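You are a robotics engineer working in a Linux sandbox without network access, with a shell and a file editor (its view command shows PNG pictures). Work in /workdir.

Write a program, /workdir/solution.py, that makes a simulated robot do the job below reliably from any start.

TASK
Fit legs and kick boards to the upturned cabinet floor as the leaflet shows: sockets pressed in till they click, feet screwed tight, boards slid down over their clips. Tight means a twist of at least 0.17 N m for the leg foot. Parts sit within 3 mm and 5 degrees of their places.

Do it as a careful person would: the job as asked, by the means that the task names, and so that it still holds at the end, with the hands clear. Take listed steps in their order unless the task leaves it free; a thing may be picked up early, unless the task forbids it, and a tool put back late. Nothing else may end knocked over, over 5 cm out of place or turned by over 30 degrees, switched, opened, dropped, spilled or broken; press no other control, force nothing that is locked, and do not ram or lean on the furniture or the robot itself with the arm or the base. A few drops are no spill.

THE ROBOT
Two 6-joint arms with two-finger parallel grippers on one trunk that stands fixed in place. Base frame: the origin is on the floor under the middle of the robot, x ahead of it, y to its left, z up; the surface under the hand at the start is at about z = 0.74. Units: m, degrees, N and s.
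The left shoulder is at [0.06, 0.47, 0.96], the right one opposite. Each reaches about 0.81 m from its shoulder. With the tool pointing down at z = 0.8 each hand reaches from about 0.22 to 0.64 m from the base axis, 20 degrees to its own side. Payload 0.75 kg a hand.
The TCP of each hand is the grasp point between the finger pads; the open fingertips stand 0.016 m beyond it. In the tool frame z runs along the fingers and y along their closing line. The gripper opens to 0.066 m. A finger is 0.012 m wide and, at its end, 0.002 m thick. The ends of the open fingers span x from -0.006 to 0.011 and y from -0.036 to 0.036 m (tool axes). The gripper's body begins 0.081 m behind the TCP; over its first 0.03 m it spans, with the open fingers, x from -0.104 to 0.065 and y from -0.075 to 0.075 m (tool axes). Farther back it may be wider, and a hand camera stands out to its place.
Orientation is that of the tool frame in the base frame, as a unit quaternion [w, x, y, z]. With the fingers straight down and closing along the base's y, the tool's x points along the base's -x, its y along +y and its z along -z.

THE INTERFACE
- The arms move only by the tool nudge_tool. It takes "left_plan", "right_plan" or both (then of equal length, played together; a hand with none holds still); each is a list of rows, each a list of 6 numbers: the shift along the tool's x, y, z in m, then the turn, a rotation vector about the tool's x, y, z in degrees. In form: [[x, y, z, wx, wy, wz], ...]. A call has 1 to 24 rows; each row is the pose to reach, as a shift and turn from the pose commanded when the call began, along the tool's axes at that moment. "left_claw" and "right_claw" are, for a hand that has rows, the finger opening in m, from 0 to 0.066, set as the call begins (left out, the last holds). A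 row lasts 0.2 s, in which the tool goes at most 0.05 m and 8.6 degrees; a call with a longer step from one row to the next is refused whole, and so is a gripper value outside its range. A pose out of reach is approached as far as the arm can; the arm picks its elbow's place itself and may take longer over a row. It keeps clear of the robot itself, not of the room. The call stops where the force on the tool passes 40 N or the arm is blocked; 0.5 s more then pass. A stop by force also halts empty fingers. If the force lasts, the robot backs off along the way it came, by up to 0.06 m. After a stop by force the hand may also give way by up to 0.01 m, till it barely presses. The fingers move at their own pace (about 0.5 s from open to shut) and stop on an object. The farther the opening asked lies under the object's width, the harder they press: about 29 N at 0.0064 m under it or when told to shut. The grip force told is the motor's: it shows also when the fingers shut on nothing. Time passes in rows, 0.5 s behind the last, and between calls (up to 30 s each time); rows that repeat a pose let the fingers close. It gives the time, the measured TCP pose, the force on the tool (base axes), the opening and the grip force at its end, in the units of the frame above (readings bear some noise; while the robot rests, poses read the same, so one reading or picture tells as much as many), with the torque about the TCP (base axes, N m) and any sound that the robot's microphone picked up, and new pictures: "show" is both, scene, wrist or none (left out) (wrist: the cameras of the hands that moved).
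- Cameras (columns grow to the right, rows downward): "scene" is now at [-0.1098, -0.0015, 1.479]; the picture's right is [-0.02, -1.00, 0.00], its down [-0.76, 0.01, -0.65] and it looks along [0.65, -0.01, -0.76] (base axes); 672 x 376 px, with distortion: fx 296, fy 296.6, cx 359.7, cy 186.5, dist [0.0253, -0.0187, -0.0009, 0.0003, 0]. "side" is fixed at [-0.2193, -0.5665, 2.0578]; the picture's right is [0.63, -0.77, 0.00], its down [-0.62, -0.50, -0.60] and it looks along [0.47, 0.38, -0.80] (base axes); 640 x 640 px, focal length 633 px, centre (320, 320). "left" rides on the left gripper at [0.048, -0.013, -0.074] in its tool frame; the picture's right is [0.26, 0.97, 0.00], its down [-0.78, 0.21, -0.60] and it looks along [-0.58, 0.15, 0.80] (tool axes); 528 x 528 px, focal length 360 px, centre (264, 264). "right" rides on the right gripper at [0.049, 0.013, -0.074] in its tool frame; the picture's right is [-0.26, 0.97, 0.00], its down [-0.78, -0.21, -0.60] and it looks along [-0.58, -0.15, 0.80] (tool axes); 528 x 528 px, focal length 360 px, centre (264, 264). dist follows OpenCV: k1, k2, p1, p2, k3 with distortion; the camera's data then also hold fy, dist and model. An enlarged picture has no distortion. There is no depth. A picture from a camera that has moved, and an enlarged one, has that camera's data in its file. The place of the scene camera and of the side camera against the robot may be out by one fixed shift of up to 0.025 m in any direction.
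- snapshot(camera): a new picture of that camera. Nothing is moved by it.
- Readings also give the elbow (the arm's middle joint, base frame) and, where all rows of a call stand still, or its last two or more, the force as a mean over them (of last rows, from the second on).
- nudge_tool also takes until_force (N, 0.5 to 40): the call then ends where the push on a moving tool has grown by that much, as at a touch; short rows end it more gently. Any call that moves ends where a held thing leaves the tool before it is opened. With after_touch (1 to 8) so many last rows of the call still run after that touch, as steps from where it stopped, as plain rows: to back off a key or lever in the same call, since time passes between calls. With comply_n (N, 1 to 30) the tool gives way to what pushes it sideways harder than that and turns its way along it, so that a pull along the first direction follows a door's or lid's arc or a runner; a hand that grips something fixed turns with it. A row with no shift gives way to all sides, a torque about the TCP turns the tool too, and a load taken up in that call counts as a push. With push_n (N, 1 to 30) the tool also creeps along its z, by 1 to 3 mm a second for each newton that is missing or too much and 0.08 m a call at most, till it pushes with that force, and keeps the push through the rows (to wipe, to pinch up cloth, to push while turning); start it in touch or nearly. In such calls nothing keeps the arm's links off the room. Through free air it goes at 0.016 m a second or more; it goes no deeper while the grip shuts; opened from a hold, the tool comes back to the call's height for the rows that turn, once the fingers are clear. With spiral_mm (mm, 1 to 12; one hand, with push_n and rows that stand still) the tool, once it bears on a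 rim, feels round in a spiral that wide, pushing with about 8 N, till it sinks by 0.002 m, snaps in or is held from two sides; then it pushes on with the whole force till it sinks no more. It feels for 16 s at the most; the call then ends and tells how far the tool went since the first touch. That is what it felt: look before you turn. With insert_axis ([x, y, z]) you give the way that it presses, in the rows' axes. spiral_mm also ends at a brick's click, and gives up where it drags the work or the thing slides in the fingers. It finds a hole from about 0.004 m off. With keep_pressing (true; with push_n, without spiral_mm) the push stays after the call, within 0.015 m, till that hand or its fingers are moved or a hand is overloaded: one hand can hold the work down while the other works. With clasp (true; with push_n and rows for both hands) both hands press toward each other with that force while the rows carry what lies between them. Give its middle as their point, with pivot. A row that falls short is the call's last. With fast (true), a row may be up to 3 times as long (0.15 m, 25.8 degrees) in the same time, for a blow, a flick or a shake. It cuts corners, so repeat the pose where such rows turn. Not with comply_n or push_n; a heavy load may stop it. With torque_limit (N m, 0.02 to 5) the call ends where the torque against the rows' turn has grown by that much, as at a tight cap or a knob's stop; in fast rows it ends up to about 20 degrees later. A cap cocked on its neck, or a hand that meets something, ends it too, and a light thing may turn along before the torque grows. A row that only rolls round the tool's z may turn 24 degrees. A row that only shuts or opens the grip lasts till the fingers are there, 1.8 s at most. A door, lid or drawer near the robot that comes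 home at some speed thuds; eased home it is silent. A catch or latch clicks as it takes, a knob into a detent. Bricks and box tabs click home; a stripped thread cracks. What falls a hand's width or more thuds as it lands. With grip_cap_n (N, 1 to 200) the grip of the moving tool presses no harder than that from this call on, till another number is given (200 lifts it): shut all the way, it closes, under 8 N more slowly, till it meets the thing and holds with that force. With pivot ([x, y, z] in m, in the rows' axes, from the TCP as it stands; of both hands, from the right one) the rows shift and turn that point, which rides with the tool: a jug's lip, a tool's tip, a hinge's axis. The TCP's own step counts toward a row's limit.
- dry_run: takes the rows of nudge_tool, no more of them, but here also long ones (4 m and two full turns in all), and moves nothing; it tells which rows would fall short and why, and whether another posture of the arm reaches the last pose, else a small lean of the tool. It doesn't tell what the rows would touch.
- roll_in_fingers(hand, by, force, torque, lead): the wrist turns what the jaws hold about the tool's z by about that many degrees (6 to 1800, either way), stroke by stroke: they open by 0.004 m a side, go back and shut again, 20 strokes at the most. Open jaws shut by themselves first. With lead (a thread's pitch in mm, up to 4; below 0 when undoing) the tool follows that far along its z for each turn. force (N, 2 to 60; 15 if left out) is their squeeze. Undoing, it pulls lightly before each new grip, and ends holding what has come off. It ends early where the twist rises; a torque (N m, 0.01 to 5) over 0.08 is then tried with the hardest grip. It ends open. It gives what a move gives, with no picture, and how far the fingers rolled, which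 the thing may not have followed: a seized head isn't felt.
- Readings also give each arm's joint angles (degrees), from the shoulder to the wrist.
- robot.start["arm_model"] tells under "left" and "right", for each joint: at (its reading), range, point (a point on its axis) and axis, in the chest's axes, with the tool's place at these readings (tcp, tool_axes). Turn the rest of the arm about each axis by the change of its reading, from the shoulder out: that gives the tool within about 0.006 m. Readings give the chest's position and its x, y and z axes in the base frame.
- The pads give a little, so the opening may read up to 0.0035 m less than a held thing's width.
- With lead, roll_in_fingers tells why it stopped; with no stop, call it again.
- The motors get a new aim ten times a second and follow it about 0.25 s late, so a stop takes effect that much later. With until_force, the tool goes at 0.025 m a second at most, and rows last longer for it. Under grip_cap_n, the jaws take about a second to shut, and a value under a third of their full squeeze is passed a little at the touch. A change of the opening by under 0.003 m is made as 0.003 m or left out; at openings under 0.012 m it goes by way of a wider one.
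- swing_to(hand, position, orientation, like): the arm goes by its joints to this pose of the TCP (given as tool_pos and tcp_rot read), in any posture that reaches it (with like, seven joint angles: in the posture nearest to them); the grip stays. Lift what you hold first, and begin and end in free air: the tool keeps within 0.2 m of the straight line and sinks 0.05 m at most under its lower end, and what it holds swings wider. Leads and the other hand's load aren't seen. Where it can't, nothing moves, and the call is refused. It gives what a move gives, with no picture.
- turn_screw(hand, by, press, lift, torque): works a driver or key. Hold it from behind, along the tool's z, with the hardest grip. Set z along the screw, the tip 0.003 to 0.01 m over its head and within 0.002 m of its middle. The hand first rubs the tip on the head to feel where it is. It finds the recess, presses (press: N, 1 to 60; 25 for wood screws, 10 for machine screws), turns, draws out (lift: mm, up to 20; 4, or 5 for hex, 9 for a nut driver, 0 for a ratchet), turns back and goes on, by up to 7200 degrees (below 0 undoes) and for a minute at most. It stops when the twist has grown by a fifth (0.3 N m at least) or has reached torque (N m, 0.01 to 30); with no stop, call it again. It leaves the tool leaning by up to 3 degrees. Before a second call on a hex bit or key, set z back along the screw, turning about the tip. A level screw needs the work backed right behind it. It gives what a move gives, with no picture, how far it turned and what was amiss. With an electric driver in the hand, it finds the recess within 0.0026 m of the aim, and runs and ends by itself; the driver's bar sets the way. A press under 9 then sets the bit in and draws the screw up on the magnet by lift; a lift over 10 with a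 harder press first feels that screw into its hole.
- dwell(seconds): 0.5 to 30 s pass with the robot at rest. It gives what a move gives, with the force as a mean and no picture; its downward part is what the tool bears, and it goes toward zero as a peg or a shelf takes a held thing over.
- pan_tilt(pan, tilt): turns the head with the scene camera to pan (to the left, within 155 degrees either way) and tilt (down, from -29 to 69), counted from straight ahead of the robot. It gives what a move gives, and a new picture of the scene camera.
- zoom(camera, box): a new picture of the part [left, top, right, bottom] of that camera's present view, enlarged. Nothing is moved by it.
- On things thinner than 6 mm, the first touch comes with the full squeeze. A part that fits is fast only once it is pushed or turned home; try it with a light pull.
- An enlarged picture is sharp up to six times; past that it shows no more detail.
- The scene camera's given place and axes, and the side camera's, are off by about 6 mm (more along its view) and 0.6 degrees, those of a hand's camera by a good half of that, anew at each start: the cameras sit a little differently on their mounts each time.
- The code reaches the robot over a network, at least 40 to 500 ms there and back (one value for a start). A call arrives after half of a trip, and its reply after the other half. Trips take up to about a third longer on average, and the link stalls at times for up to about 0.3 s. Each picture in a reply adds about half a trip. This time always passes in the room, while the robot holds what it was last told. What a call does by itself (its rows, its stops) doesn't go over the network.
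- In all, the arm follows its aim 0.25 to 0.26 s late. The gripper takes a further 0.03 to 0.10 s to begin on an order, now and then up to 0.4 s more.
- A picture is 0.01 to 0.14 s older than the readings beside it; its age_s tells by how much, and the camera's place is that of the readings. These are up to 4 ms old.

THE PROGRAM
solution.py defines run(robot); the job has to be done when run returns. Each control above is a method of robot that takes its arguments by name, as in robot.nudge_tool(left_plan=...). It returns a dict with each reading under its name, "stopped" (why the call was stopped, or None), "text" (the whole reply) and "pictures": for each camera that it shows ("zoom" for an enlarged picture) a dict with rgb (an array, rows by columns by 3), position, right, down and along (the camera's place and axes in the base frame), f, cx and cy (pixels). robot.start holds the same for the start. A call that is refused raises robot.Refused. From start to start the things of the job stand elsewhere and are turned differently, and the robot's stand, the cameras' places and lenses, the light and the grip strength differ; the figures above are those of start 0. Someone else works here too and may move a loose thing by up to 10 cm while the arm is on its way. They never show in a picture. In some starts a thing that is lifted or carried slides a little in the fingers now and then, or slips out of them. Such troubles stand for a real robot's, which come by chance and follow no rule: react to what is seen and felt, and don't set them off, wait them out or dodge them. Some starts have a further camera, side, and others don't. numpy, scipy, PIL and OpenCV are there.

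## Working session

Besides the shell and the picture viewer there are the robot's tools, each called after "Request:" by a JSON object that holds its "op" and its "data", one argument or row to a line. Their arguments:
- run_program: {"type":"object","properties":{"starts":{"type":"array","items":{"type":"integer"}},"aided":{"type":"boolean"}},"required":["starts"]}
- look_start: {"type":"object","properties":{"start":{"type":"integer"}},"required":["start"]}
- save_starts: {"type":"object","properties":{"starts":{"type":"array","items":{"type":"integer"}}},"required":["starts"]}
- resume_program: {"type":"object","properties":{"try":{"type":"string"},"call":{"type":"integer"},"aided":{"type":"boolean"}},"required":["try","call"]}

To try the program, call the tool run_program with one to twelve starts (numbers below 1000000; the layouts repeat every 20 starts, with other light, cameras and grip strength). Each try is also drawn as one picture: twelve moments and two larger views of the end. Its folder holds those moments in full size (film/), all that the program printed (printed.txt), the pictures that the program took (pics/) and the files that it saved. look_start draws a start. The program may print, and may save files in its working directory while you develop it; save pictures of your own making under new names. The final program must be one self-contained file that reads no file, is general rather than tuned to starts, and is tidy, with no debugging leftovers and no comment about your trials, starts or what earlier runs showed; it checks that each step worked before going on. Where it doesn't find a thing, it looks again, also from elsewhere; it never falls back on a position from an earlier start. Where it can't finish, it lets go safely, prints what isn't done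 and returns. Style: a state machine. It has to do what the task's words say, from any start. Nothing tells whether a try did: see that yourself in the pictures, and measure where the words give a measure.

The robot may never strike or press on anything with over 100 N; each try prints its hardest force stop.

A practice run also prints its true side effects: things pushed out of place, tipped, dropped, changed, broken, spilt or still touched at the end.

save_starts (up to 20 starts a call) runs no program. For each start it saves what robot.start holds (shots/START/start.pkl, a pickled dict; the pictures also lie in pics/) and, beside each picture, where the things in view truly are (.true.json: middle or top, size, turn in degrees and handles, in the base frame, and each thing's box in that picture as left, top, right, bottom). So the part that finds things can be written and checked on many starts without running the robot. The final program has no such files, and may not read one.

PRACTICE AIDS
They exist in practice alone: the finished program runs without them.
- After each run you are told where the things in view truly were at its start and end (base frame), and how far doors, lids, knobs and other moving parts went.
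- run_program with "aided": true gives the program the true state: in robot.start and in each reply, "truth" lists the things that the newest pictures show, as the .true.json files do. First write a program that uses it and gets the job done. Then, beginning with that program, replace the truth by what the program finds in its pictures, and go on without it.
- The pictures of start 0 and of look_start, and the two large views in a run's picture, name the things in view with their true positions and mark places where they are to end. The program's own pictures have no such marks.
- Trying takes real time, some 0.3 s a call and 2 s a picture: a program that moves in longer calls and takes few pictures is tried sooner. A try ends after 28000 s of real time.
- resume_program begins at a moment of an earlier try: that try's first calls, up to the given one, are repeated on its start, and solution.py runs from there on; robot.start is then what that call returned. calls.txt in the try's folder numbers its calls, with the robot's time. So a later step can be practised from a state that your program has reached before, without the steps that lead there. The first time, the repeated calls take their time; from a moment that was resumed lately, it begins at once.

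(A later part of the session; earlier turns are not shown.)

```bash
cd /workdir && ls && wc -l src/*
```

```text
bore.py
build.py
cal0.py
cal1.py
cal2.py
cal3.py
cal4.py
cal5.py
carve.py
col.py
det.py
detf.py
dev_rec.py
dims.py
dv.py
ev.sh
exp1.py
exp10.py
exp11.py
exp12.py
exp13.py
exp14.py
exp15.py
exp16.py
exp17.py
exp18.py
exp19.py
exp2.py
exp3.py
exp4.py
exp5.py
exp6.py
exp7.py
exp8.py
exp9.py
explib.py
fixdims.py
ih.py
ih2.py
lg.py
lib.py
par.sh
pics
plan.py
reach.py
replay.py
rg.sh
runs
sheet.py
shots
show.py
solution.py
src
srv0.py
srv1.py
srv2.py
start0
stiff.py
t1.py
tmp
tol.py
tools.py
tq.py
xlib.py
zb.py
zd.py
   109 src/p1_base.py
   172 src/p2_shapes.py
   255 src/p3_vision.py
   196 src/p4_arm.py
   126 src/p5_calib.py
   577 src/p6_things.py
   357 src/p7_plan.py
   642 src/p8_skills.py
   268 src/p9_job.py
  2702 total
```

```bash
cd /workdir && cat src/p9*
```

```text
# ---------------------------------------------------------------- the job

MOST_SETBACKS = 36
MOST_FETCHES = 90
ELBOW_ROOM = 0.1


class Job:
    """The state machine: each state is a method that gives the next one."""

    def __init__(self, robot):
        self.robot = robot
        self.hands = [Hand(robot, "left"), Hand(robot, "right")]
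        self.head = self.world = self.pick = self.routes = self.doubted = None
        self.setbacks = self.fetches = self.searches = self.fumbles = 0
        self.urgency = {}

    def run(self, state):
        while state and self.setbacks < MOST_SETBACKS + 10:
            try:
                state = state()
            except (Trouble, self.robot.Refused, ValueError, LookupError) as trouble:
                print(f"Setback: {trouble}.")
                self.setbacks += 1
                state = self.recover
        self.report()

    def report(self):
        done = [thing.seat for thing in self.world.things if thing.fast and thing.misfit <= 1] if self.world else []
        left = collections.Counter(seat.kind.name for seat in SEATS if seat not in done)
        print("Not done: " + ", ".join(f"{count} x {name}" for name, count in left.items()) if left else "All parts are fitted.")

    def clear_for(self, worker=None):
        """Park every hand but the one that is to work."""
        for hand in self.hands:
            if hand is not worker:
                hand.park()

    def look_at(self, thing):
        """Bring a hand's camera over a thing; give that hand."""
        hand, posture = best_lookout(self.world, self.hands, thing)
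        self.clear_for(hand)
        hand.travel(posture, OPEN)
        return hand

    def urgent(self, thing):
        """Whether a loose part lies on the cabinet floor, or will be shut in by what is fitted before it."""
        world = self.world
        key = thing, thing.frame.tobytes(), world.open_seats()[0].kind
        if key not in self.urgency and world.panel.covers(thing.middle[None], 0.13)[0]:
            later, seat = world.foreseen(thing.kind)
            now, then = (Routes(one, self.hands, seat).ease(thing) for one in (world, later))
            self.urgency[key] = now < HOPELESS and (world.on_floor(thing) or then > max(now + 6, 12))
        return self.urgency.get(key, False)

    def plan_move(self, thing, shunned=()):
        """Plan to stand a part on a free spot till its turn comes, away from these others; whether there is a way."""
        later, seat = self.world.foreseen(thing.kind)
        self.routes = Routes(later, self.hands, seat)
        self.routes.add_detours([thing], use_floor=False)
        for other in shunned:
            self.routes.onward[other.distance(apply(self.routes.spots, thing.kind.skin)).min(1) < ELBOW_ROOM] = NEVER
        cost, self.pick = self.routes.best_detour(Routes(self.world, self.hands, seat).picks([thing], (0, *SKEWS)))
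        return cost < HOPELESS

    # States

    def calibrate(self):
        for hand in self.hands:
            hand.swing(hand.rest)
        self.head = Head(self.robot)
        self.world = World(calibrate(self.head, self.hands))
        for hand in self.hands:
            hand.world, hand.parked = self.world, True
        return self.survey

    def survey(self):
        """Find what is missing with the head's camera."""
        self.clear_for()
        finder = Finder(self.head.overview(self.world.bench, 2, 3), self.world)
        finder.review()
        finder.complete()
        self.world.adopt()
        return self.search if any(map(self.world.missing, PARTS)) and self.searches < 6 else self.choose

    def search(self):
        """Look for what is still missing with the hands' cameras, from new places each time."""
        world = self.world
        self.searches += 1
        for (x, y), hand in itertools.product(((0, 0.08), (0.17, 0.1), (0.1, 0.33), (-0.1, 0.33), (0, 0.52)), self.hands):
            for joints in lookouts(hand, world.floor @ shift(x, y * hand.sign), 3)[self.searches % 3:][:1]:
                if any(map(world.missing, PARTS)):
                    self.clear_for(hand)
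                    hand.travel(joints, OPEN)
                    Finder(hand.look(), world).add(PARTS, 0.42, lying=True)
        world.adopt()
        return self.choose

    def confirm(self):
        """Look closely at a part that showed only faintly, and search for it if it is not there."""
        thing = next(thing for thing in self.world.loose(*PARTS) if thing.faint)
        thing.faint = False
        hand = self.look_at(thing)
        try:
            hand.sight(thing)
        except Trouble:
            return self.search
        return self.choose

    def choose(self):
        """Settle what to do next, and with which hand."""
        world, seats = self.world, self.world.open_seats()
        if self.doubted:
            return self.inspect
        if any(thing.faint for thing in world.loose(*PARTS)):
            return self.confirm
        if world.unfinished():
            return self.fasten
        if not seats or self.fetches >= MOST_FETCHES:
            return self.finish
        urgent = [thing for thing in world.loose(*PARTS) if self.urgent(thing)]
        if any(self.plan_move(thing) for thing in urgent if thing.kind is not seats[0].kind):
            return self.fetch
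        things = world.loose(seats[0].kind)
        for group, seat in itertools.product(([thing for thing in things if thing in urgent], things), seats):
            if group:
                self.routes = Routes(world, self.hands, seat)
                cost, self.pick = self.routes.best_pick(group)
                if cost < HOPELESS:
                    return self.fetch
        return self.unblock

    def unblock(self):
        """Move a loose part that keeps the hands from the next one or its seat; failing that, look for the next one afresh."""
        world, seat = self.world, self.world.open_seats()[0]
        things = world.loose(seat.kind)
        self.setbacks += 1
        for thing in things:
            ends = thing, Thing(seat.kind, world.home(seat))
            points = np.concatenate([apply(end.frame, seat.kind.skin) for end in ends])
            gaps = {other: other.distance(points).min() for other in world.loose(*PARTS) if other.kind is not seat.kind}
            near = sorted((other for other in gaps if gaps[other] < 0.9 * ELBOW_ROOM), key=gaps.get)
            helps = Routes(world.without(near), self.hands, seat).ease(thing) < HOPELESS
            if helps and any(self.plan_move(other, ends) for other in near):
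                return self.fetch
        self.setbacks += 3
        if not things:
            world.phantoms, self.searches = [], 0
        for thing in things:
            world.dismiss(thing)
        raise Trouble(f"no {seat.kind.name} was found that a hand can fit")

    def fetch(self):
        pick, hand = self.pick, self.pick.arm
        self.fetches += 1
        self.clear_for(hand)
        if not hand.approach(pick):
            return self.choose
        hand.take(pick)
        hand.lift()
        hand.measure_load()
        return self.deliver

    def deliver(self):
        """Fit the load, unless it is not its turn or another grip would do much better."""
        hand, routes, thing = self.pick.arm, self.routes, self.pick.thing
        if routes.world is not self.world or routes.extra[self.pick.index] >= 1:
            return self.put_down
        grip = inverse(hand.hold)
        costs = routes.fitting_costs(hand, grip[None], np.array([hand.width]), [thing])[:, 0]
        if costs.min() > REGRIP + 1 and costs.min() > min(routes.set_down(hand, grip, hand.width, thing)[0], HOPELESS):
            return self.put_down
        self.doubted = routes.seat
        hand.fit(routes.seat, routes.twins[costs.argmin()])
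        if thing.kind not in (SOCKETS, FEET):
            rise = hand.gauge(thing)
            if np.isnan(rise):
                return self.check
            thing.fast = rise < 2 * MM
        self.doubted = None
        return self.check

    def put_down(self):
        """Stand the load on a free spot, or else where it came from."""
        hand = self.pick.arm
        self.fumbles += 1
        if self.fumbles > 3:
            hand.abandon()
        else:
            spot = self.routes.set_down(hand, inverse(hand.hold), hand.width, hand.load)[1]
            hand.set_down(hand.load.origin if spot is None else spot)
        return self.check

    def fasten(self):
        """Screw or push home the part that stands in its seat."""
        world = self.world
        thing = world.unfinished()[0]
        thing.tries += 1
        if thing.kind is SOCKETS and thing.tries % 3 == 0:
            thing.loosen()
            return self.choose
        if thing.askew or thing.kind in BOARDS:
            self.routes = Routes(world, self.hands, thing.seat)
            self.pick = self.routes.best_shift(thing)
            return self.adjust
        hand, how = (best_sweep if thing.kind is FEET else best_push)(world, self.hands, thing)
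        self.clear_for(hand)
        self.doubted = thing.seat
        (hand.screw if thing.kind is FEET else hand.tamp)(thing, how)
        thing.frame, thing.fast, self.doubted = world.home(thing.seat), True, None
        return self.check

    def adjust(self):
        """Move a fitted board or trim within its play."""
        hand, thing = self.pick.arm, self.pick.thing
        self.clear_for(hand)
        hand.reseat(self.pick)
        if hand.gauge(thing) > 2 * MM:
            raise Trouble(f"the {thing.kind.name} is not home")
        thing.fast = True
        return self.check

    def inspect(self):
        """Look closely at a seat where something went wrong: is a part in it, and if not, are its guides there?"""
        world, seat, self.doubted = self.world, self.doubted, None
        part = next((thing for thing in world.things if thing.seat is seat), Thing(seat.kind, world.berth(seat), seat))
        elsewhere = part not in world.things and self.pick.thing in world.loose(seat.kind) and not self.pick.thing.covers(part.middle[None])[0]
        for thing in [part] * (not elsewhere) + [guide for guide in world.guides(seat) if guide.kind in (POSTS, *BOARDS)]:
            rise = self.look_at(thing).gauge(thing, 0.3 if thing in world.things else 0.56)
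            if np.isnan(rise):
                world.things = [other for other in world.things if other is not thing]
            elif thing is part:
                world.things = [other for other in world.things if other is not part and (other.seat or other.kind is not part.kind)]
                world.things.append(part)
                part.fast = rise < 2 * MM and part.kind not in (SOCKETS, FEET)
                break
        return self.check

    def check(self):
        """See where the cabinet floor lies now, and whether the loose things are still in their places."""
        world, self.fumbles = self.world, 0
        self.clear_for()
        finder = Finder(self.head.overview(world.bench, 1, 2), world)
        finder.find_floor()
        for thing in world.all(*BOARDS, TRIMS):
            if thing.fast or thing.seat and thing.kind in BOARDS:
                Finder(self.head.look(thing.corners, 0.02), world).judge(thing)
        changed = finder.review() or any(map(world.missing, PARTS))
        return self.finish if self.setbacks >= MOST_SETBACKS else self.survey if changed else self.choose

    def recover(self):
        """Get the working hand free, and remember the pose in which things went wrong."""
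        if not self.world:
            return self.calibrate if self.setbacks < 4 else None
        for hand in (hand for hand in self.hands if not hand.parked):
            self.world.failures.append((hand, hand.tool_at(hand.wanted)))
            hand.withdraw()
        if any(hand.load for hand in self.hands):
            return self.put_down
        return self.finish if self.setbacks >= MOST_SETBACKS else self.check

    def finish(self):
        self.clear_for()


def run(robot):
    job = Job(robot)
    job.run(job.calibrate)
```

```bash
cd /workdir && cat src/p8*
```

```text
# ---------------------------------------------------------------- skills

ROOM = 40 * MM
PITCH = 3 * MM
TIGHT_TWIST = 0.33
FINE_BLURS = 1.5, 1.0, 0.5, 0.3, 0.2
STAGGER = 13 * MM
SNAP_FORCES = 12, 18, 24, 29, 34


class Hand(Arm):
    """An arm at work among the things on the bench.

    Fine moves steer the load, whose pose in the tool is the hold, or else the bare tool.
    The nose is the point of it that matters most.
    """

    def __init__(self, robot, side):
        super().__init__(robot, side)
        self.world = self.load = self.width = None
        self.hold, self.nose = np.eye(4), PAD
        self.bias, self.parked = np.zeros(6), False

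    # Moving about

    def room(self, path):
        """The clearance of the hand and its load in each of these postures."""
        tools = self.tool_at(path)
        gaps = arm_clearance(self.world, self, tools, self.opening, [self.load], most=ROOM)
        if self.load:
            points = apply(tools @ self.hold, self.load.kind.skin)
            gaps = np.minimum(gaps, clearance(self.world, points, [self.load], most=ROOM))
        return gaps

    def crowding(self, path):
        if np.isnan(path).any():
            return np.inf
        gaps = self.room(path)
        return np.mean((1 - gaps / ROOM) ** 4) + 10 * (gaps < 3 * MM).sum()

    def exposure(self, path):
        """The cost of bearing a load high, or near the bench's edge, from where it would fall far."""
        if not self.load or np.isnan(path).any():
            return 0.0
        middles = apply(self.tool_at(path) @ self.hold, self.load.kind.shape.middle[None])[:, 0]
        return np.mean(0.03 * self.world.brink(middles) + 0.1 * np.maximum(middles[:, 2] - 0.87, 0))

    def ascent(self, joints, height):
        """The freest way up from a posture."""
        tool = self.tool_at(joints)
        rises = np.linspace(0, 1, 7)[:, None] * (height - tool[2, 3])
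        if rises[-1] < 5 * MM:
            return joints[None]
        inward = (self.shoulder - tool[:3, 3]) * [1, 1, 0]
        ways = [self.solve(np.array([pose(rise * (UP + lean * unit(inward))) @ tool for rise in rises]), SLACK)
                for lean in (0, 0.3, 0.7, 1.2)]
        ways.append(joints - rises / np.linalg.norm(inward) * [0, 1, 0, 0, 0, 0])
        stretches = [max(0, 1 - way[-1, 2] / (28 * DEG)) for way in ways]
        return ways[np.argmin([self.crowding(way) + self.exposure(way) + 0.01 * k + 0.3 * stretches[k] for k, way in enumerate(ways)])]

    def travel(self, goal, claw=None):
        """Go to a posture over the top of everything."""
        if np.isnan(goal).any():
            raise Trouble(f"the {self.side} arm cannot reach that far")
        options, self.parked = [], False
        for height in (0.9, 0.93, 0.96, 1.0, 1.06):
            up, down = self.ascent(self.joints, height), self.ascent(goal, height)
            tucked = [np.r_[way[-1, 0], self.rest[1:3], 0, self.rest[4], way[-1, 5]] for way in (up, down)]
            for via in ([], tucked[1:], tucked):
                corners = np.array([up[-1], *via, down[-1]])
                path = np.linspace(corners[:-1], corners[1:], 14).reshape(-1, 6)
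                crowding = self.crowding(path) * len(corners)
                cost = crowding + 3 * (len(via) + 1) * self.exposure(path) + 0.002 * len(options)
                options.append((cost, [*up[1:], *np.repeat(corners, 2, 0), *down[-2::-1]]))
                if crowding < 0.002:
                    break
            if min(option[0] for option in options) < 0.02:
                break
        self.follow(min(options, key=lambda option: option[0])[1], claw)

    def lift(self, height=0.04):
        """Go straight up as far as the arm reaches, and with a load till that is out of what it stands in."""
        if self.load:
            self.load.frame = self.frame
            tops = [thing.corners[:, 2].max() for thing in self.world.touching(self.load) if thing.kind is not CARDS]
            height = max(height, max(tops, default=0) + 0.012 - self.load.corners[:, 2].min())
        path = self.solve(np.array([raised(self.tool, rise) for rise in np.arange(6 * MM, height + 3 * MM, 6 * MM)]), SLACK)
        self.follow([self.joints, *itertools.takewhile(lambda joints: np.isfinite(joints[0]), path)])

    def park(self):
        if not self.parked:
            self.travel(self.rest)
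            self.swing(self.rest)
            self.parked = True

    def grasp(self, claw):
        self.send([self.aim] * 4, claw)

    # Fine moves

    @property
    def frame(self):
        return self.tool @ self.hold

    def postures(self, frames):
        joints = self.solve(np.asarray(frames) @ inverse(self.hold), SLACK)
        if np.isnan(joints).any():
            raise Trouble(f"the {self.side} arm cannot reach that far")
        return joints

    def stroke(self, frame, distances, way=-1, force=0.0, along=UP):
        """Aims that lead through these distances from a pose, going away (1) or toward it (-1)."""
        joints = self.postures([pose(distance * along) @ frame for distance in (*distances, distances[-1] + 5 * MM)])
        rates = joints[-1] - joints[-2]
        self.sense = way * np.sign(rates) * (abs(rates) > 0.075 * DEG)
        return [one + self.lead(one, self.sense) + self.bias + self.yield_to(one, -force * along, self.tip(frame))
                for one in joints[:-1]]

    def glide(self, frames):
        """Aims that lead smoothly through these poses."""
        joints = self.postures(frames)
        senses = np.clip(np.gradient(joints, axis=0) / (0.6 * DEG), -1, 1)
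        return [one + self.lead(one, sense) + self.bias for one, sense in zip(joints, senses)]

    def tip(self, frame):
        return apply(frame, self.nose[None])[0]

    def offset(self, frame):
        """How far the nose lies and is turned from where this pose would have it."""
        return np.r_[self.tip(self.frame) - self.tip(frame), pose_step(self.frame @ inverse(frame))[3:]]

    def sunk(self, frame):
        return -self.offset(frame)[2]

    def astray(self, frame, by=4 * MM):
        return np.linalg.norm(self.offset(frame)[:2]) > by

    def under(self, frame):
        """This pose, moved level to where the nose now is."""
        return pose(self.offset(frame)[:3] * [1, 1, 0]) @ frame

    def learn(self, frame, gain):
        errors = np.nan_to_num(self.solve(frame @ inverse(self.hold), SLACK) - self.joints)
        bias = self.bias + gain * errors
        self.bias = bias / max(1, abs(bias).max() / (2.5 * DEG))

    def learn_line(self, frame, gain):
        """Learn from the nose's level offset and turn alone."""
        offset = self.offset(frame)
        self.learn(pose(-offset[:3] * [1, 1, 0]) @ spun(self.frame, self.tip(self.frame), turn("z", -offset[5] / DEG)), gain)

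    def line_up(self, frame, distance, within, tries, along=UP):
        """Dip toward a pose again and again, learning where to aim, till the nose stops on its line."""
        goal = pose(distance * along) @ frame
        for _ in range(tries):
            self.send(self.stroke(goal, [8 * MM] * 2, 1, along=along)
                      + self.stroke(goal, np.array([7, 5.5, 4, 2.5, 1, 0, 0, 0]) * MM, along=along))
            offset, first = self.offset(goal), not self.bias.any()
            lever = self.load.kind.shape.high[0] if self.load else 0.02
            aligned = np.linalg.norm([*np.cross(offset[:3], along), offset[:3] @ along / 3, offset[5] * lever]) < within
            self.learn(goal, 0.9 if first else 0.3 if aligned else 0.5)
            if aligned:
                break

    # Taking and leaving

    def sight(self, thing):
        """Measure a resting thing from close by, trying the poses in which it looks alike from afar."""
        kind, shape, world = thing.kind, thing.kind.shape, self.world
        view, others = self.look(thing.corners, 20 * MM), screens(world.things, thing)
        guesses = [thing.frame]
        if kind in (CLIPS, TRIMS) and not thing.seat:
            guesses += turned(shape, thing.frame, (90, 180, 270) if kind.upright(thing.frame) else (180,))
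        if kind is TRIMS and not kind.upright(thing.frame):
            guesses += turned(shape, thing.frame, (90, 180, 270), thing.frame[:3, 2])
        if kind in (FEET, *BOARDS) and kind.upright(thing.frame) and not world.on_floor(thing):
            guesses.append(raised(thing.frame, 2 * BENCH_Z + POCKET - 2 * thing.corners[:, 2].min()))
        step = 1.5 * MM / np.linalg.norm((thing.corners - thing.middle)[:, :2], axis=1).max() / DEG
        found = [locate(shape, view, turned(shape, guess, np.arange(-4, 5) * step), disc(15 * MM, 1.2 * MM), LEVEL, others, 2)
                 for guess in guesses]
        leaning = [fit_leaning(shape, frame, view, others) for frame, share in found if share > 0.2]
        frame, share = max(found + [(frame, share - 0.07) for frame, share in leaning], key=lambda one: one[1])
        if 0.25 < share < 0.55:
            ray = (thing.middle - view.eye) / (thing.middle - view.eye)[2]
            heights = np.outer(np.arange(-14, 15, 3.5) * MM, ray)
            perched = locate(shape, view, [frame], (heights[:, None] + disc(7 * MM, 1.2 * MM)).reshape(-1, 3), FREE, others, 6)
            frame, share = perched if perched[1] > max(share + 0.15, 0.55) else (frame, share)
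        if share < 0.36:
            world.dismiss(thing)
            raise Trouble(f"a {kind.name} is not where it was")
        if kind is FEET:
            frame = frame @ turn("z", -pose_step(inverse(thing.frame) @ frame)[5] / DEG)
        thing.frame = by_bore(frame, view, others) if kind is POSTS else frame

    def approach(self, pick):
        """Hover over a thing and measure it; whether it lies as the pick supposes."""
        before = pick.thing.frame
        self.travel(self.solve(backed(before @ pick.approach, HOVER)), pick.opening)
        self.sight(pick.thing)
        return (np.array(gap(before, pick.thing.frame)) < (6 * MM, 6 * DEG)).all()

    def take(self, pick):
        """Close on a thing from the hover above it."""
        goal = pick.thing.frame @ pick.approach
        self.bias, back = np.zeros(6), unit(UP - goal[:3, 2])
        within = (pick.opening - pick.width) / 6
        self.line_up(goal, 22 * MM, within, 3, back)
        self.send(self.stroke(goal, np.array([17, 12, 8, 5, 3, 1.5, 0, 0, 0]) * MM, along=back))
        if self.offset(goal)[:3] @ back > 5 * MM:
            raise Trouble(f"the fingers did not get down beside the {pick.thing.kind.name}")
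        if np.linalg.norm(self.offset(goal)[:3] * [1, 1, 0.7]) > within:
            self.learn(goal, 0.6)
            self.line_up(goal, 0, within, 2, back)
        self.grasp(0)
        if abs(self.opening + 0.6 * MM - pick.width) > 3 * MM:
            self.grasp(pick.opening)
            raise Trouble(f"the fingers did not close on the {pick.thing.kind.name}")
        self.load, self.width, self.nose = pick.thing, pick.width, np.zeros(3)
        self.load.loosen()
        self.hold = step_pose(pose_step(inverse(self.tool) @ goal) * [1, 0, 1, 0, 1, 0]) @ inverse(pick.grip)

    def relabel(self, change):
        """Take the load to lie turned by this change, under which it looks alike."""
        self.hold, self.load.origin = self.hold @ change, self.load.origin @ change

    def unload(self):
        thing, self.load.frame = self.load, self.frame
        self.load, self.hold, self.nose = None, np.eye(4), PAD
        return thing

    def check_load(self):
        if self.load and self.opening < self.width - 6 * MM:
            lost = self.unload()
            self.world.things.remove(lost)
            raise Trouble(f"a {lost.kind.name} slipped out of the fingers")

    def measure_load(self):
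        """Find how the load lies in the fingers, between which it may slide and swivel; give the view of it."""
        self.check_load()
        shape, tool, frame = self.load.kind.shape, self.tool, self.frame
        view, pad = self.look(apply(frame, shape.corners)), apply(tool, PAD[None])[0]
        tool, frame = self.tool, self.frame
        shifts = disc(12 * MM, 1.2 * MM)[:, [0, 2, 1]] @ tool[:3, :3].T
        merit, found, share = -np.inf, frame, 0.0
        for angles in (range(-9, 10, 3), [*range(-36, -9, 3), *range(12, 37, 3)]):
            for angle in angles if share < 0.55 else ():
                guess = spun(frame, pad, step_pose(np.r_[0, 0, 0, tool[:3, 1] * angle * DEG]))
                fits = [locate(shape, view, [guess], shifts, FREE, tries=2, blurs=FINE_BLURS)]
                for fit in fits + [fit_shape(shape, guess, view, FREE, FINE_BLURS[1:])]:
                    moved = pose_step(pose(-PAD) @ inverse(tool) @ fit[0] @ inverse(self.hold) @ pose(PAD))
                    doubt = abs(moved) @ [4, 15, 3, 0.3, 0.15, 0.3 * (self.load.kind is not FEET)]
                    if fit[1] - doubt > merit:
                        merit, (found, share) = fit[1] - doubt, fit
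        if share < 0.33:
            raise Trouble(f"the {self.load.kind.name} was not made out in the fingers")
        self.hold, self.load.frame = inverse(tool) @ found, found
        return view

    def feel_load(self, balked=False):
        """Check the load after a touch. A long one swivels easily, and one that balks may have slid: these are measured again."""
        if balked or self.load.kind in (*BOARDS, TRIMS):
            self.measure_load()
        self.check_load()

    def let_go(self):
        """Open the fingers and draw them up from the load."""
        self.unload()
        self.grasp(self.width + 10 * MM)
        self.lift(0.035)

    def set_down(self, frame):
        """Stand the load on a free spot."""
        thing, self.nose = self.load, np.zeros(3)
        self.travel(self.postures(raised(frame, 0.03)))
        self.check_load()
        with contextlib.suppress(Trouble):
            self.measure_load()
        self.bias = np.zeros(6)
        self.line_up(frame, 5 * MM, 2.5 * MM, 2)
        self.send(self.stroke(frame, np.array([3.5, 2, 0.5, -1, -2.5, -2.5]) * MM))
        self.let_go()
        thing.frame, thing.score = frame, 0.6

    def abandon(self):
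        """Lower the load onto whatever is under it, and let go."""
        height = apply(self.frame, self.load.kind.shape.corners)[:, 2].min() - BENCH_Z
        with contextlib.suppress(Trouble):
            self.send(self.stroke(self.frame, -np.linspace(0, height, 20)), until_force=6)
        self.let_go()

    def square(self):
        """Level a cocked board about its higher rail, lest it bind on a clip and take the leg up with it."""
        frame = self.frame
        roll = np.arcsin(frame[2, 0])
        if self.load.kind in BOARDS and frame[2, 2] > 0.85 and abs(roll) > 2 * DEG:
            pivot = max(apply(frame, np.outer(self.load.kind.rails, X) * MM), key=lambda point: point[2])
            spins = [step_pose(np.r_[0, 0, 0, frame[:3, 1] * angle]) for angle in np.linspace(0, roll, 7)]
            self.send(self.glide([spun(frame, pivot, spin) for spin in spins]))
< truncated lines 299-364 >
...UP, mouth - start[:3, 3])[:2]], [0, 0, 0.02]]
            errors += [*firm @ (mouths[-1][1] - mouth)[:2], 0.02 * heading(moved)]
        if not mouths:
            raise Trouble(f"there is nothing to hold the {seat.kind.name}")
        x, y, angle = np.linalg.lstsq(rates, errors)[0]
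        rise = np.mean([seen[2] - planned[2] for planned, seen in mouths])
        entry = shift(x, y, rise) @ spun(start, start[:3, 3], turn("z", angle / DEG))
        return entry, [(apply(inverse(start), planned[None])[0] * [1, 1, 0], seen) for planned, seen in mouths]

    def peck(self, entry, rise):
        """Dip the nose into its guide from this height or more; whether it went in. A socket's pegs are tight from the start."""
        hint, enough = np.array((1.0, 2.3) if self.load.kind is SOCKETS else (1.5, 4.5)) * MM
        top = max(rise, -self.sunk(entry))
        self.send(self.stroke(entry, [rise] * 2, 1) * int(top == rise) + self.stroke(entry, np.arange(top / MM - 1, -4.9, -1.5) * MM)
                  + self.stroke(entry, [-5.5 * MM] * 3, force=1.0))
        self.feel_load(self.sunk(entry) <= enough)
        if hint < self.sunk(entry) <= 4.5 * MM and not self.astray(entry):
            self.send(self.stroke(self.under(entry), np.array([-1.5, -3, -4, -4, -4]) * MM - self.sunk(entry), force=3.0))
            self.feel_load()
        return self.sunk(entry) > enough and not self.astray(entry)

    def hung(self, frame):
        """Whether the load's middle has stayed behind its nose on the way down through this pose."""
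        return (self.frame - frame)[2, :3] @ (self.load.kind.shape.middle - self.nose) > 4 * MM

    def probe(self, entry, reach, guided=False):
        """Peck at an entry, and then round about it; give the pose at which the nose went in, or None.

        The aim is learnt in free air, unless the load is already in a guide. A board is then
        lifted but little, or its other rail may hang on the neck of its clip.
        """
        rise = (4 if guided and self.load.kind in BOARDS else 8) * MM
        spokes = [shift()] * 3 + [shift(reach * np.cos(angle), reach * np.sin(angle)) for angle in np.arange(5) * 0.8 * np.pi]
        for aim in np.array(spokes) @ entry:
            if not guided:
                self.line_up(aim, 3.5 * MM, 1.4 * MM, 3)
            entered = self.peck(aim, rise)
            if guided and self.hung(aim):
                return None
            if entered:
                return aim
            if guided:
                self.learn_line(aim, 0.4)
        return None

    def thread_rails(self, seat, entry, mouths, reach):
        """Bring a board in from the side and its rails over their clips in turn; give its pose at the second, or None."""
        options = []
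        for (early, first), (late, second) in (mouths, mouths[::-1]):
            roll = max(STAGGER - (first[2] - second[2]), 0) / (early[0] - late[0]) / DEG
            rolled = entry @ turn("y", roll)
            cost = strain(self, raised(rolled, 0.02) @ inverse(self.hold)) + (roll / 2) ** 2
            options.append((cost, rolled, ((early, first), (late, second))))
        _, rolled, order = min(options, key=lambda option: option[0])
        felt = np.zeros(3)
        for number, (self.nose, mouth) in enumerate(order):
            stage = pose(mouth + felt - self.tip(rolled)) @ rolled
            if number == 0:
                self.send(self.stroke(stage @ seat.aside(6, 20), [12 * MM] * 3))
                self.line_up(stage @ seat.aside(3, 6), 3 * MM, 2.5 * MM, 3)
            found = self.probe(stage, reach, guided=number > 0)
            if found is None:
                return None
            felt = self.tip(found) - mouth
        return pose(self.tip(found) - self.tip(entry)) @ entry

    def touch_boards(self, entry):
        """Set the leaning trim's tips on the boards; give the entry at the height that is felt."""
        rim = leaning(entry, -4.5, 0)
        self.line_up(rim, 5 * MM, 2 * MM, 3)
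        self.send(self.stroke(rim, np.r_[3.5:-6:-1.5, -5.5, -5.5] * MM))
        self.feel_load()
        entry = raised(entry, -self.sunk(rim))
        self.send(self.stroke(rim, np.array([0, 4, 8, 8]) * MM, 1))
        return entry

    def spread_boards(self, entry, pull):
        """Draw the boards' tops apart with the leaning trim's inner walls; whether it then sinks between them."""
        start, end, upright_bias = leaning(entry, 6, 2.3), leaning(entry, -pull, 4), self.bias
        ramp = self.tip(start) - self.tip(end)
        self.line_up(raised(end, 12 * MM), 6 * MM, 1.2 * MM, 4, unit(ramp))
        self.send(self.stroke(start, np.array([12, 12, 8, 5, 2.5, 1]) * MM)
                  + self.stroke(end, np.r_[1:0:11j, 0, 0] * np.linalg.norm(ramp), along=unit(ramp)))
        self.bias = upright_bias
        self.send(self.stroke(end, np.array([0, -1.5, -3, -4, -4, -4]) * MM, force=1.5))
        return self.sunk(end) > 2 * MM

    def hook_trim(self, entry, pull):
        """Bring the trim over the boards' ends leaning, and right it on the way down; give its entry, or None."""
        self.nose = TRIM_TIPS
        self.send(self.glide([leaning(entry, -4.5, -14, lean) for lean in np.linspace(0, TRIM_LEAN, 5)]))
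        for _ in range(3):
            entry = self.touch_boards(entry)
            if self.spread_boards(entry, pull):
                frames = [leaning(entry, -pull + (pull - 3) * share, 8 + 3 * share + 6 * share ** 3, TRIM_LEAN * (1 - share))
                          for share in np.linspace(0, 1, 13)]
                self.send(self.glide(frames) + self.stroke(frames[-1], np.array([-1, -2, -2]) * MM))
                self.feel_load()
                return entry if self.sunk(entry) > 10 * MM else None
            self.send(self.stroke(leaning(entry, -pull, 0), np.array([-2, 2, 8, 8]) * MM, 1))
            self.feel_load()
        return None

    def enter(self, seat):
        """Bring the load into its guides, searching wider each time; give its pose at their mouths."""
        self.bias = np.zeros(6)
        for reach, pull in ((0.7 * MM, 4.5), (1.3 * MM, 5.5), (1.9 * MM, 6.5)):
            entry, mouths = self.survey_seat(seat)
            if seat.kind in BOARDS:
                found = self.thread_rails(seat, entry, mouths, reach)
            elif seat.kind is TRIMS:
                found = self.hook_trim(entry, pull)
            else:
                found = self.probe(entry, reach)
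            if found is not None:
                return found
            self.square()
            self.send(self.stroke(entry, np.linspace(-self.sunk(entry), 10 * MM, 6), 1)
                      + self.stroke(entry @ seat.aside(6, 20), [10 * MM] * 2, 1))
        raise Trouble(f"the {seat.kind.name} would not go in")

    def slide(self, entry, depth, steered=False):
        """Go down along a guide, pushing harder only where it sticks; whether the depth was reached.

        If steered, the hand holds to the line within the guide's play.
        """
        step = (12 if steered else 20) * MM
        while self.sunk(entry) < depth - 2.5 * MM:
            before = self.sunk(entry)
            self.learn_line(entry, 0.4 * steered)
            for force in (0, 4, 9):
                heights = -np.linspace(self.sunk(entry), min(before + step, depth), 7)
                self.send(self.stroke(entry, np.r_[heights, heights[-1]], force=force))
                if self.astray(entry, 6 * MM):
                    raise Trouble("the hand was pushed off its line")
                if self.sunk(entry) > min(before + 0.4 * step, depth - 2.5 * MM):
                    break
            else:
                return False
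        return True

    def clicked(self):
        return "snap" in self.heard or "click" in self.heard

    def press(self, entry, depth, forces):
        """Press home, harder and harder till there is a click; give the depth that was reached."""
        line = self.under(entry)
        with contextlib.suppress(Trouble):
            for force in itertools.takewhile(lambda _: not self.clicked(), forces):
                self.send(self.stroke(line, [-depth] * 3, force=force))
        reached = self.sunk(entry)
        self.send(self.stroke(self.frame, [0] * 2))
        return reached

    def settle(self, goal):
        """Dip the load within its guides' play till it lands on this pose; a board's length counts most."""
        self.nose = apply(inverse(self.hold), PAD[None])[0]
        weights = (1, 0.3, 0) if self.load.kind in BOARDS else (0.7, 0.7, 0)
        for _ in range(7):
            self.send(self.stroke(goal, [7 * MM] * 2, 1) + self.stroke(goal, np.array([6, 4.5, 3, 1.5, 0.3, -0.7, -0.7, -0.7]) * MM))
            if np.linalg.norm(self.offset(goal)[:3] @ goal[:3, :3] * weights) < 0.45 * MM:
                break
            self.learn_line(goal, 0.6)

    def lower(self, seat, entry):
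        """Take the load down its guides along the line of this pose; give how far short of its berth it stays."""
        depth, steered = entry[2, 3] - self.world.berth(seat)[2, 3], seat.kind in (*BOARDS, TRIMS)
        if seat.kind is SOCKETS:
            self.press(entry, depth, SNAP_FORCES)
            if not self.clicked():
                raise Trouble("the socket did not click")
            return 0.0
        down = self.slide(entry, depth, steered)
        if not down:
            self.measure_load()
            ledge = self.sunk(entry)
            if ledge < depth - 6 * MM and self.probe(raised(entry, -ledge), 0.8 * MM, guided=True) is not None:
                down = self.slide(entry, depth, steered)
        if down and steered:
            self.settle(raised(entry, -depth))
        return depth - (self.sunk(entry) if steered else self.press(entry, depth, (3,)))

    def leave(self, seat, frame):
        """Let go of the load, which stands in a seat in this pose."""
        self.check_load()
        thing = self.load
        thing.seat, thing.fast, thing.twist = seat, seat.kind is SOCKETS, 0.0
        try:
            self.let_go()
        finally:
            thing.frame = frame

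    def fit(self, seat, twin):
        """Set the load into a seat, turned by one of its symmetries."""
        self.heard = ""
        self.relabel(inverse(twin))
        short = self.lower(seat, self.enter(seat) @ seat.ease)
        if short > (40 if seat.kind is TRIMS else 3.5) * MM:
            raise Trouble(f"the {seat.kind.name} stuck on its way down")
        self.leave(seat, raised(self.world.berth(seat), short * (seat.kind is TRIMS)))

    def reseat(self, pick):
        """Lift a fitted board or trim a little, and set it down where it is at ease."""
        thing, seat = pick.thing, pick.thing.seat
        move = inverse(thing.frame) @ self.world.home(seat) @ seat.ease
        self.approach(pick)
        goal = thing.frame @ move
        self.take(pick)
        self.settle(goal)
        self.leave(seat, self.world.home(seat))

    # Making fast

    def gauge(self, thing, least=0.3):
        """Measure how far above its seat a thing stands; NaN if it does not show there."""
        shape, home = thing.kind.shape, self.world.home(thing.seat)
        view = self.look(np.r_[thing.corners, apply(home, shape.corners)], 12 * MM)
        others = screens([other for other in self.world.things if other.seat or other.kind is not thing.kind], thing)
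        heights = np.arange(-2 * MM, max(thing.frame[2, 3] - home[2, 3], thing.seat.short) + 8 * MM, 1.2 * MM)
        shifts = (disc(2.5 * MM, 1.2 * MM)[:, None] + np.outer(heights, UP)).reshape(-1, 3)
        frames = turned(shape, home, (0, -4, 4) if thing.kind is TRIMS else (0,))
        frame, share = locate(shape, view, frames, shifts, UPRIGHT, others, 4, slack=(3 * MM, 3 * DEG))
        offset = frame[:3, 3] - home[:3, 3]
        if share < least or np.linalg.norm(offset[:2]) > 5.5 * MM:
            return np.nan
        thing.frame, thing.twist = raised(home, max(offset[2], 0)), heading(inverse(home) @ frame)
        return offset[2]

    def tamp(self, thing, tool):
        """Push a thing down with the shut fingertips, and feel and see that it is home."""
        depth = thing.frame[2, 3] - self.world.home(thing.seat)[2, 3]
        self.travel(self.postures(raised(tool, 0.03)), 0)
        self.bias, self.heard = np.zeros(6), ""
        self.line_up(tool, 6 * MM, 2 * MM, 2)
        self.slide(tool, depth)
        felt = abs(self.press(tool, depth, SNAP_FORCES if thing.kind is SOCKETS else (5, 10)) - depth) < 3.5 * MM
        self.lift()
        self.grasp(OPEN)
        rise = self.gauge(thing)
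        if not (felt if np.isnan(rise) else rise < 2 * MM):
            raise Trouble(f"the {thing.kind.name} is not home")

    def turn_wheel(self, tools, squeeze):
        """Pinch a wheel so lightly that it can slip, turn it, and come back open; give the twist at the end."""
        stride = 2 if tilt_of(tools[0]) < 11 and len(tools) > 12 else 1
        aims, twist = self.glide(tools)[::stride], 0.0
        with contextlib.suppress(Trouble):
            self.send(aims[:1] * 6 + aims + aims[-1:] * 2, 0, grip_cap_n=squeeze, fast=stride > 1)
            twist = self.moment[2]
        reached = abs(self.postures(tools) - self.joints).sum(1).argmin()
        back = self.glide(tools[::-1])[len(tools) - 1 - reached::2 * stride] + self.glide(tools[[0, 0]])
        self.send([self.aim] * 3 + back, OPEN, grip_cap_n=200, fast=True)
        self.learn(tools[0], 0.3)
        return twist

    def screw(self, foot, sweep):
        """Wind a foot down with a light pinch, and tighten it with a firm one."""
        home, swept = pose(wheel_of(self.world.home(foot.seat))), SWEEP_STEP * np.arange(len(sweep))
        hovers = raised(pose(wheel_of(foot.frame)) @ sweep, 0.03)
        first = (strain(self, hovers) + swept / 360).argmin()
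        self.travel(self.postures(hovers[first]), OPEN)
        self.bias, lowest, idle, squeeze = np.zeros(6), np.inf, 0, 12
        while idle < 900 + 2 * swept[-1]:
            rise = self.gauge(foot)
            if np.isnan(rise):
                raise Trouble("the foot was not made out on its post")
            tools = raised(home @ sweep, np.maximum(rise - swept / 360 * PITCH, 0))
            if lowest == np.inf:
                descent = self.stroke(tools[first], np.array([20, 12, 6, 3, 0, 0]) * MM)
                self.send(descent + self.glide(tools[[*range(first, 0, -1), 0, 0]]))
            lowest, idle = (rise, 0) if rise < lowest - 0.7 * MM else (lowest, idle + max(swept[-1], 120))
            twist = max(self.turn_wheel(tools[:7], squeeze) for _ in range(2)) if rise < 1.2 * MM or idle > 350 else 0
            if twist > TIGHT_TWIST and rise < 2.5 * MM:
                return self.lift()
            if twist > TIGHT_TWIST / 2:
                squeeze, idle = min(squeeze + 2, 24), idle - swept[-1] / 2
            else:
                self.turn_wheel(tools, 7 if idle > 350 else 4)
        raise Trouble("the foot would not screw down")
```

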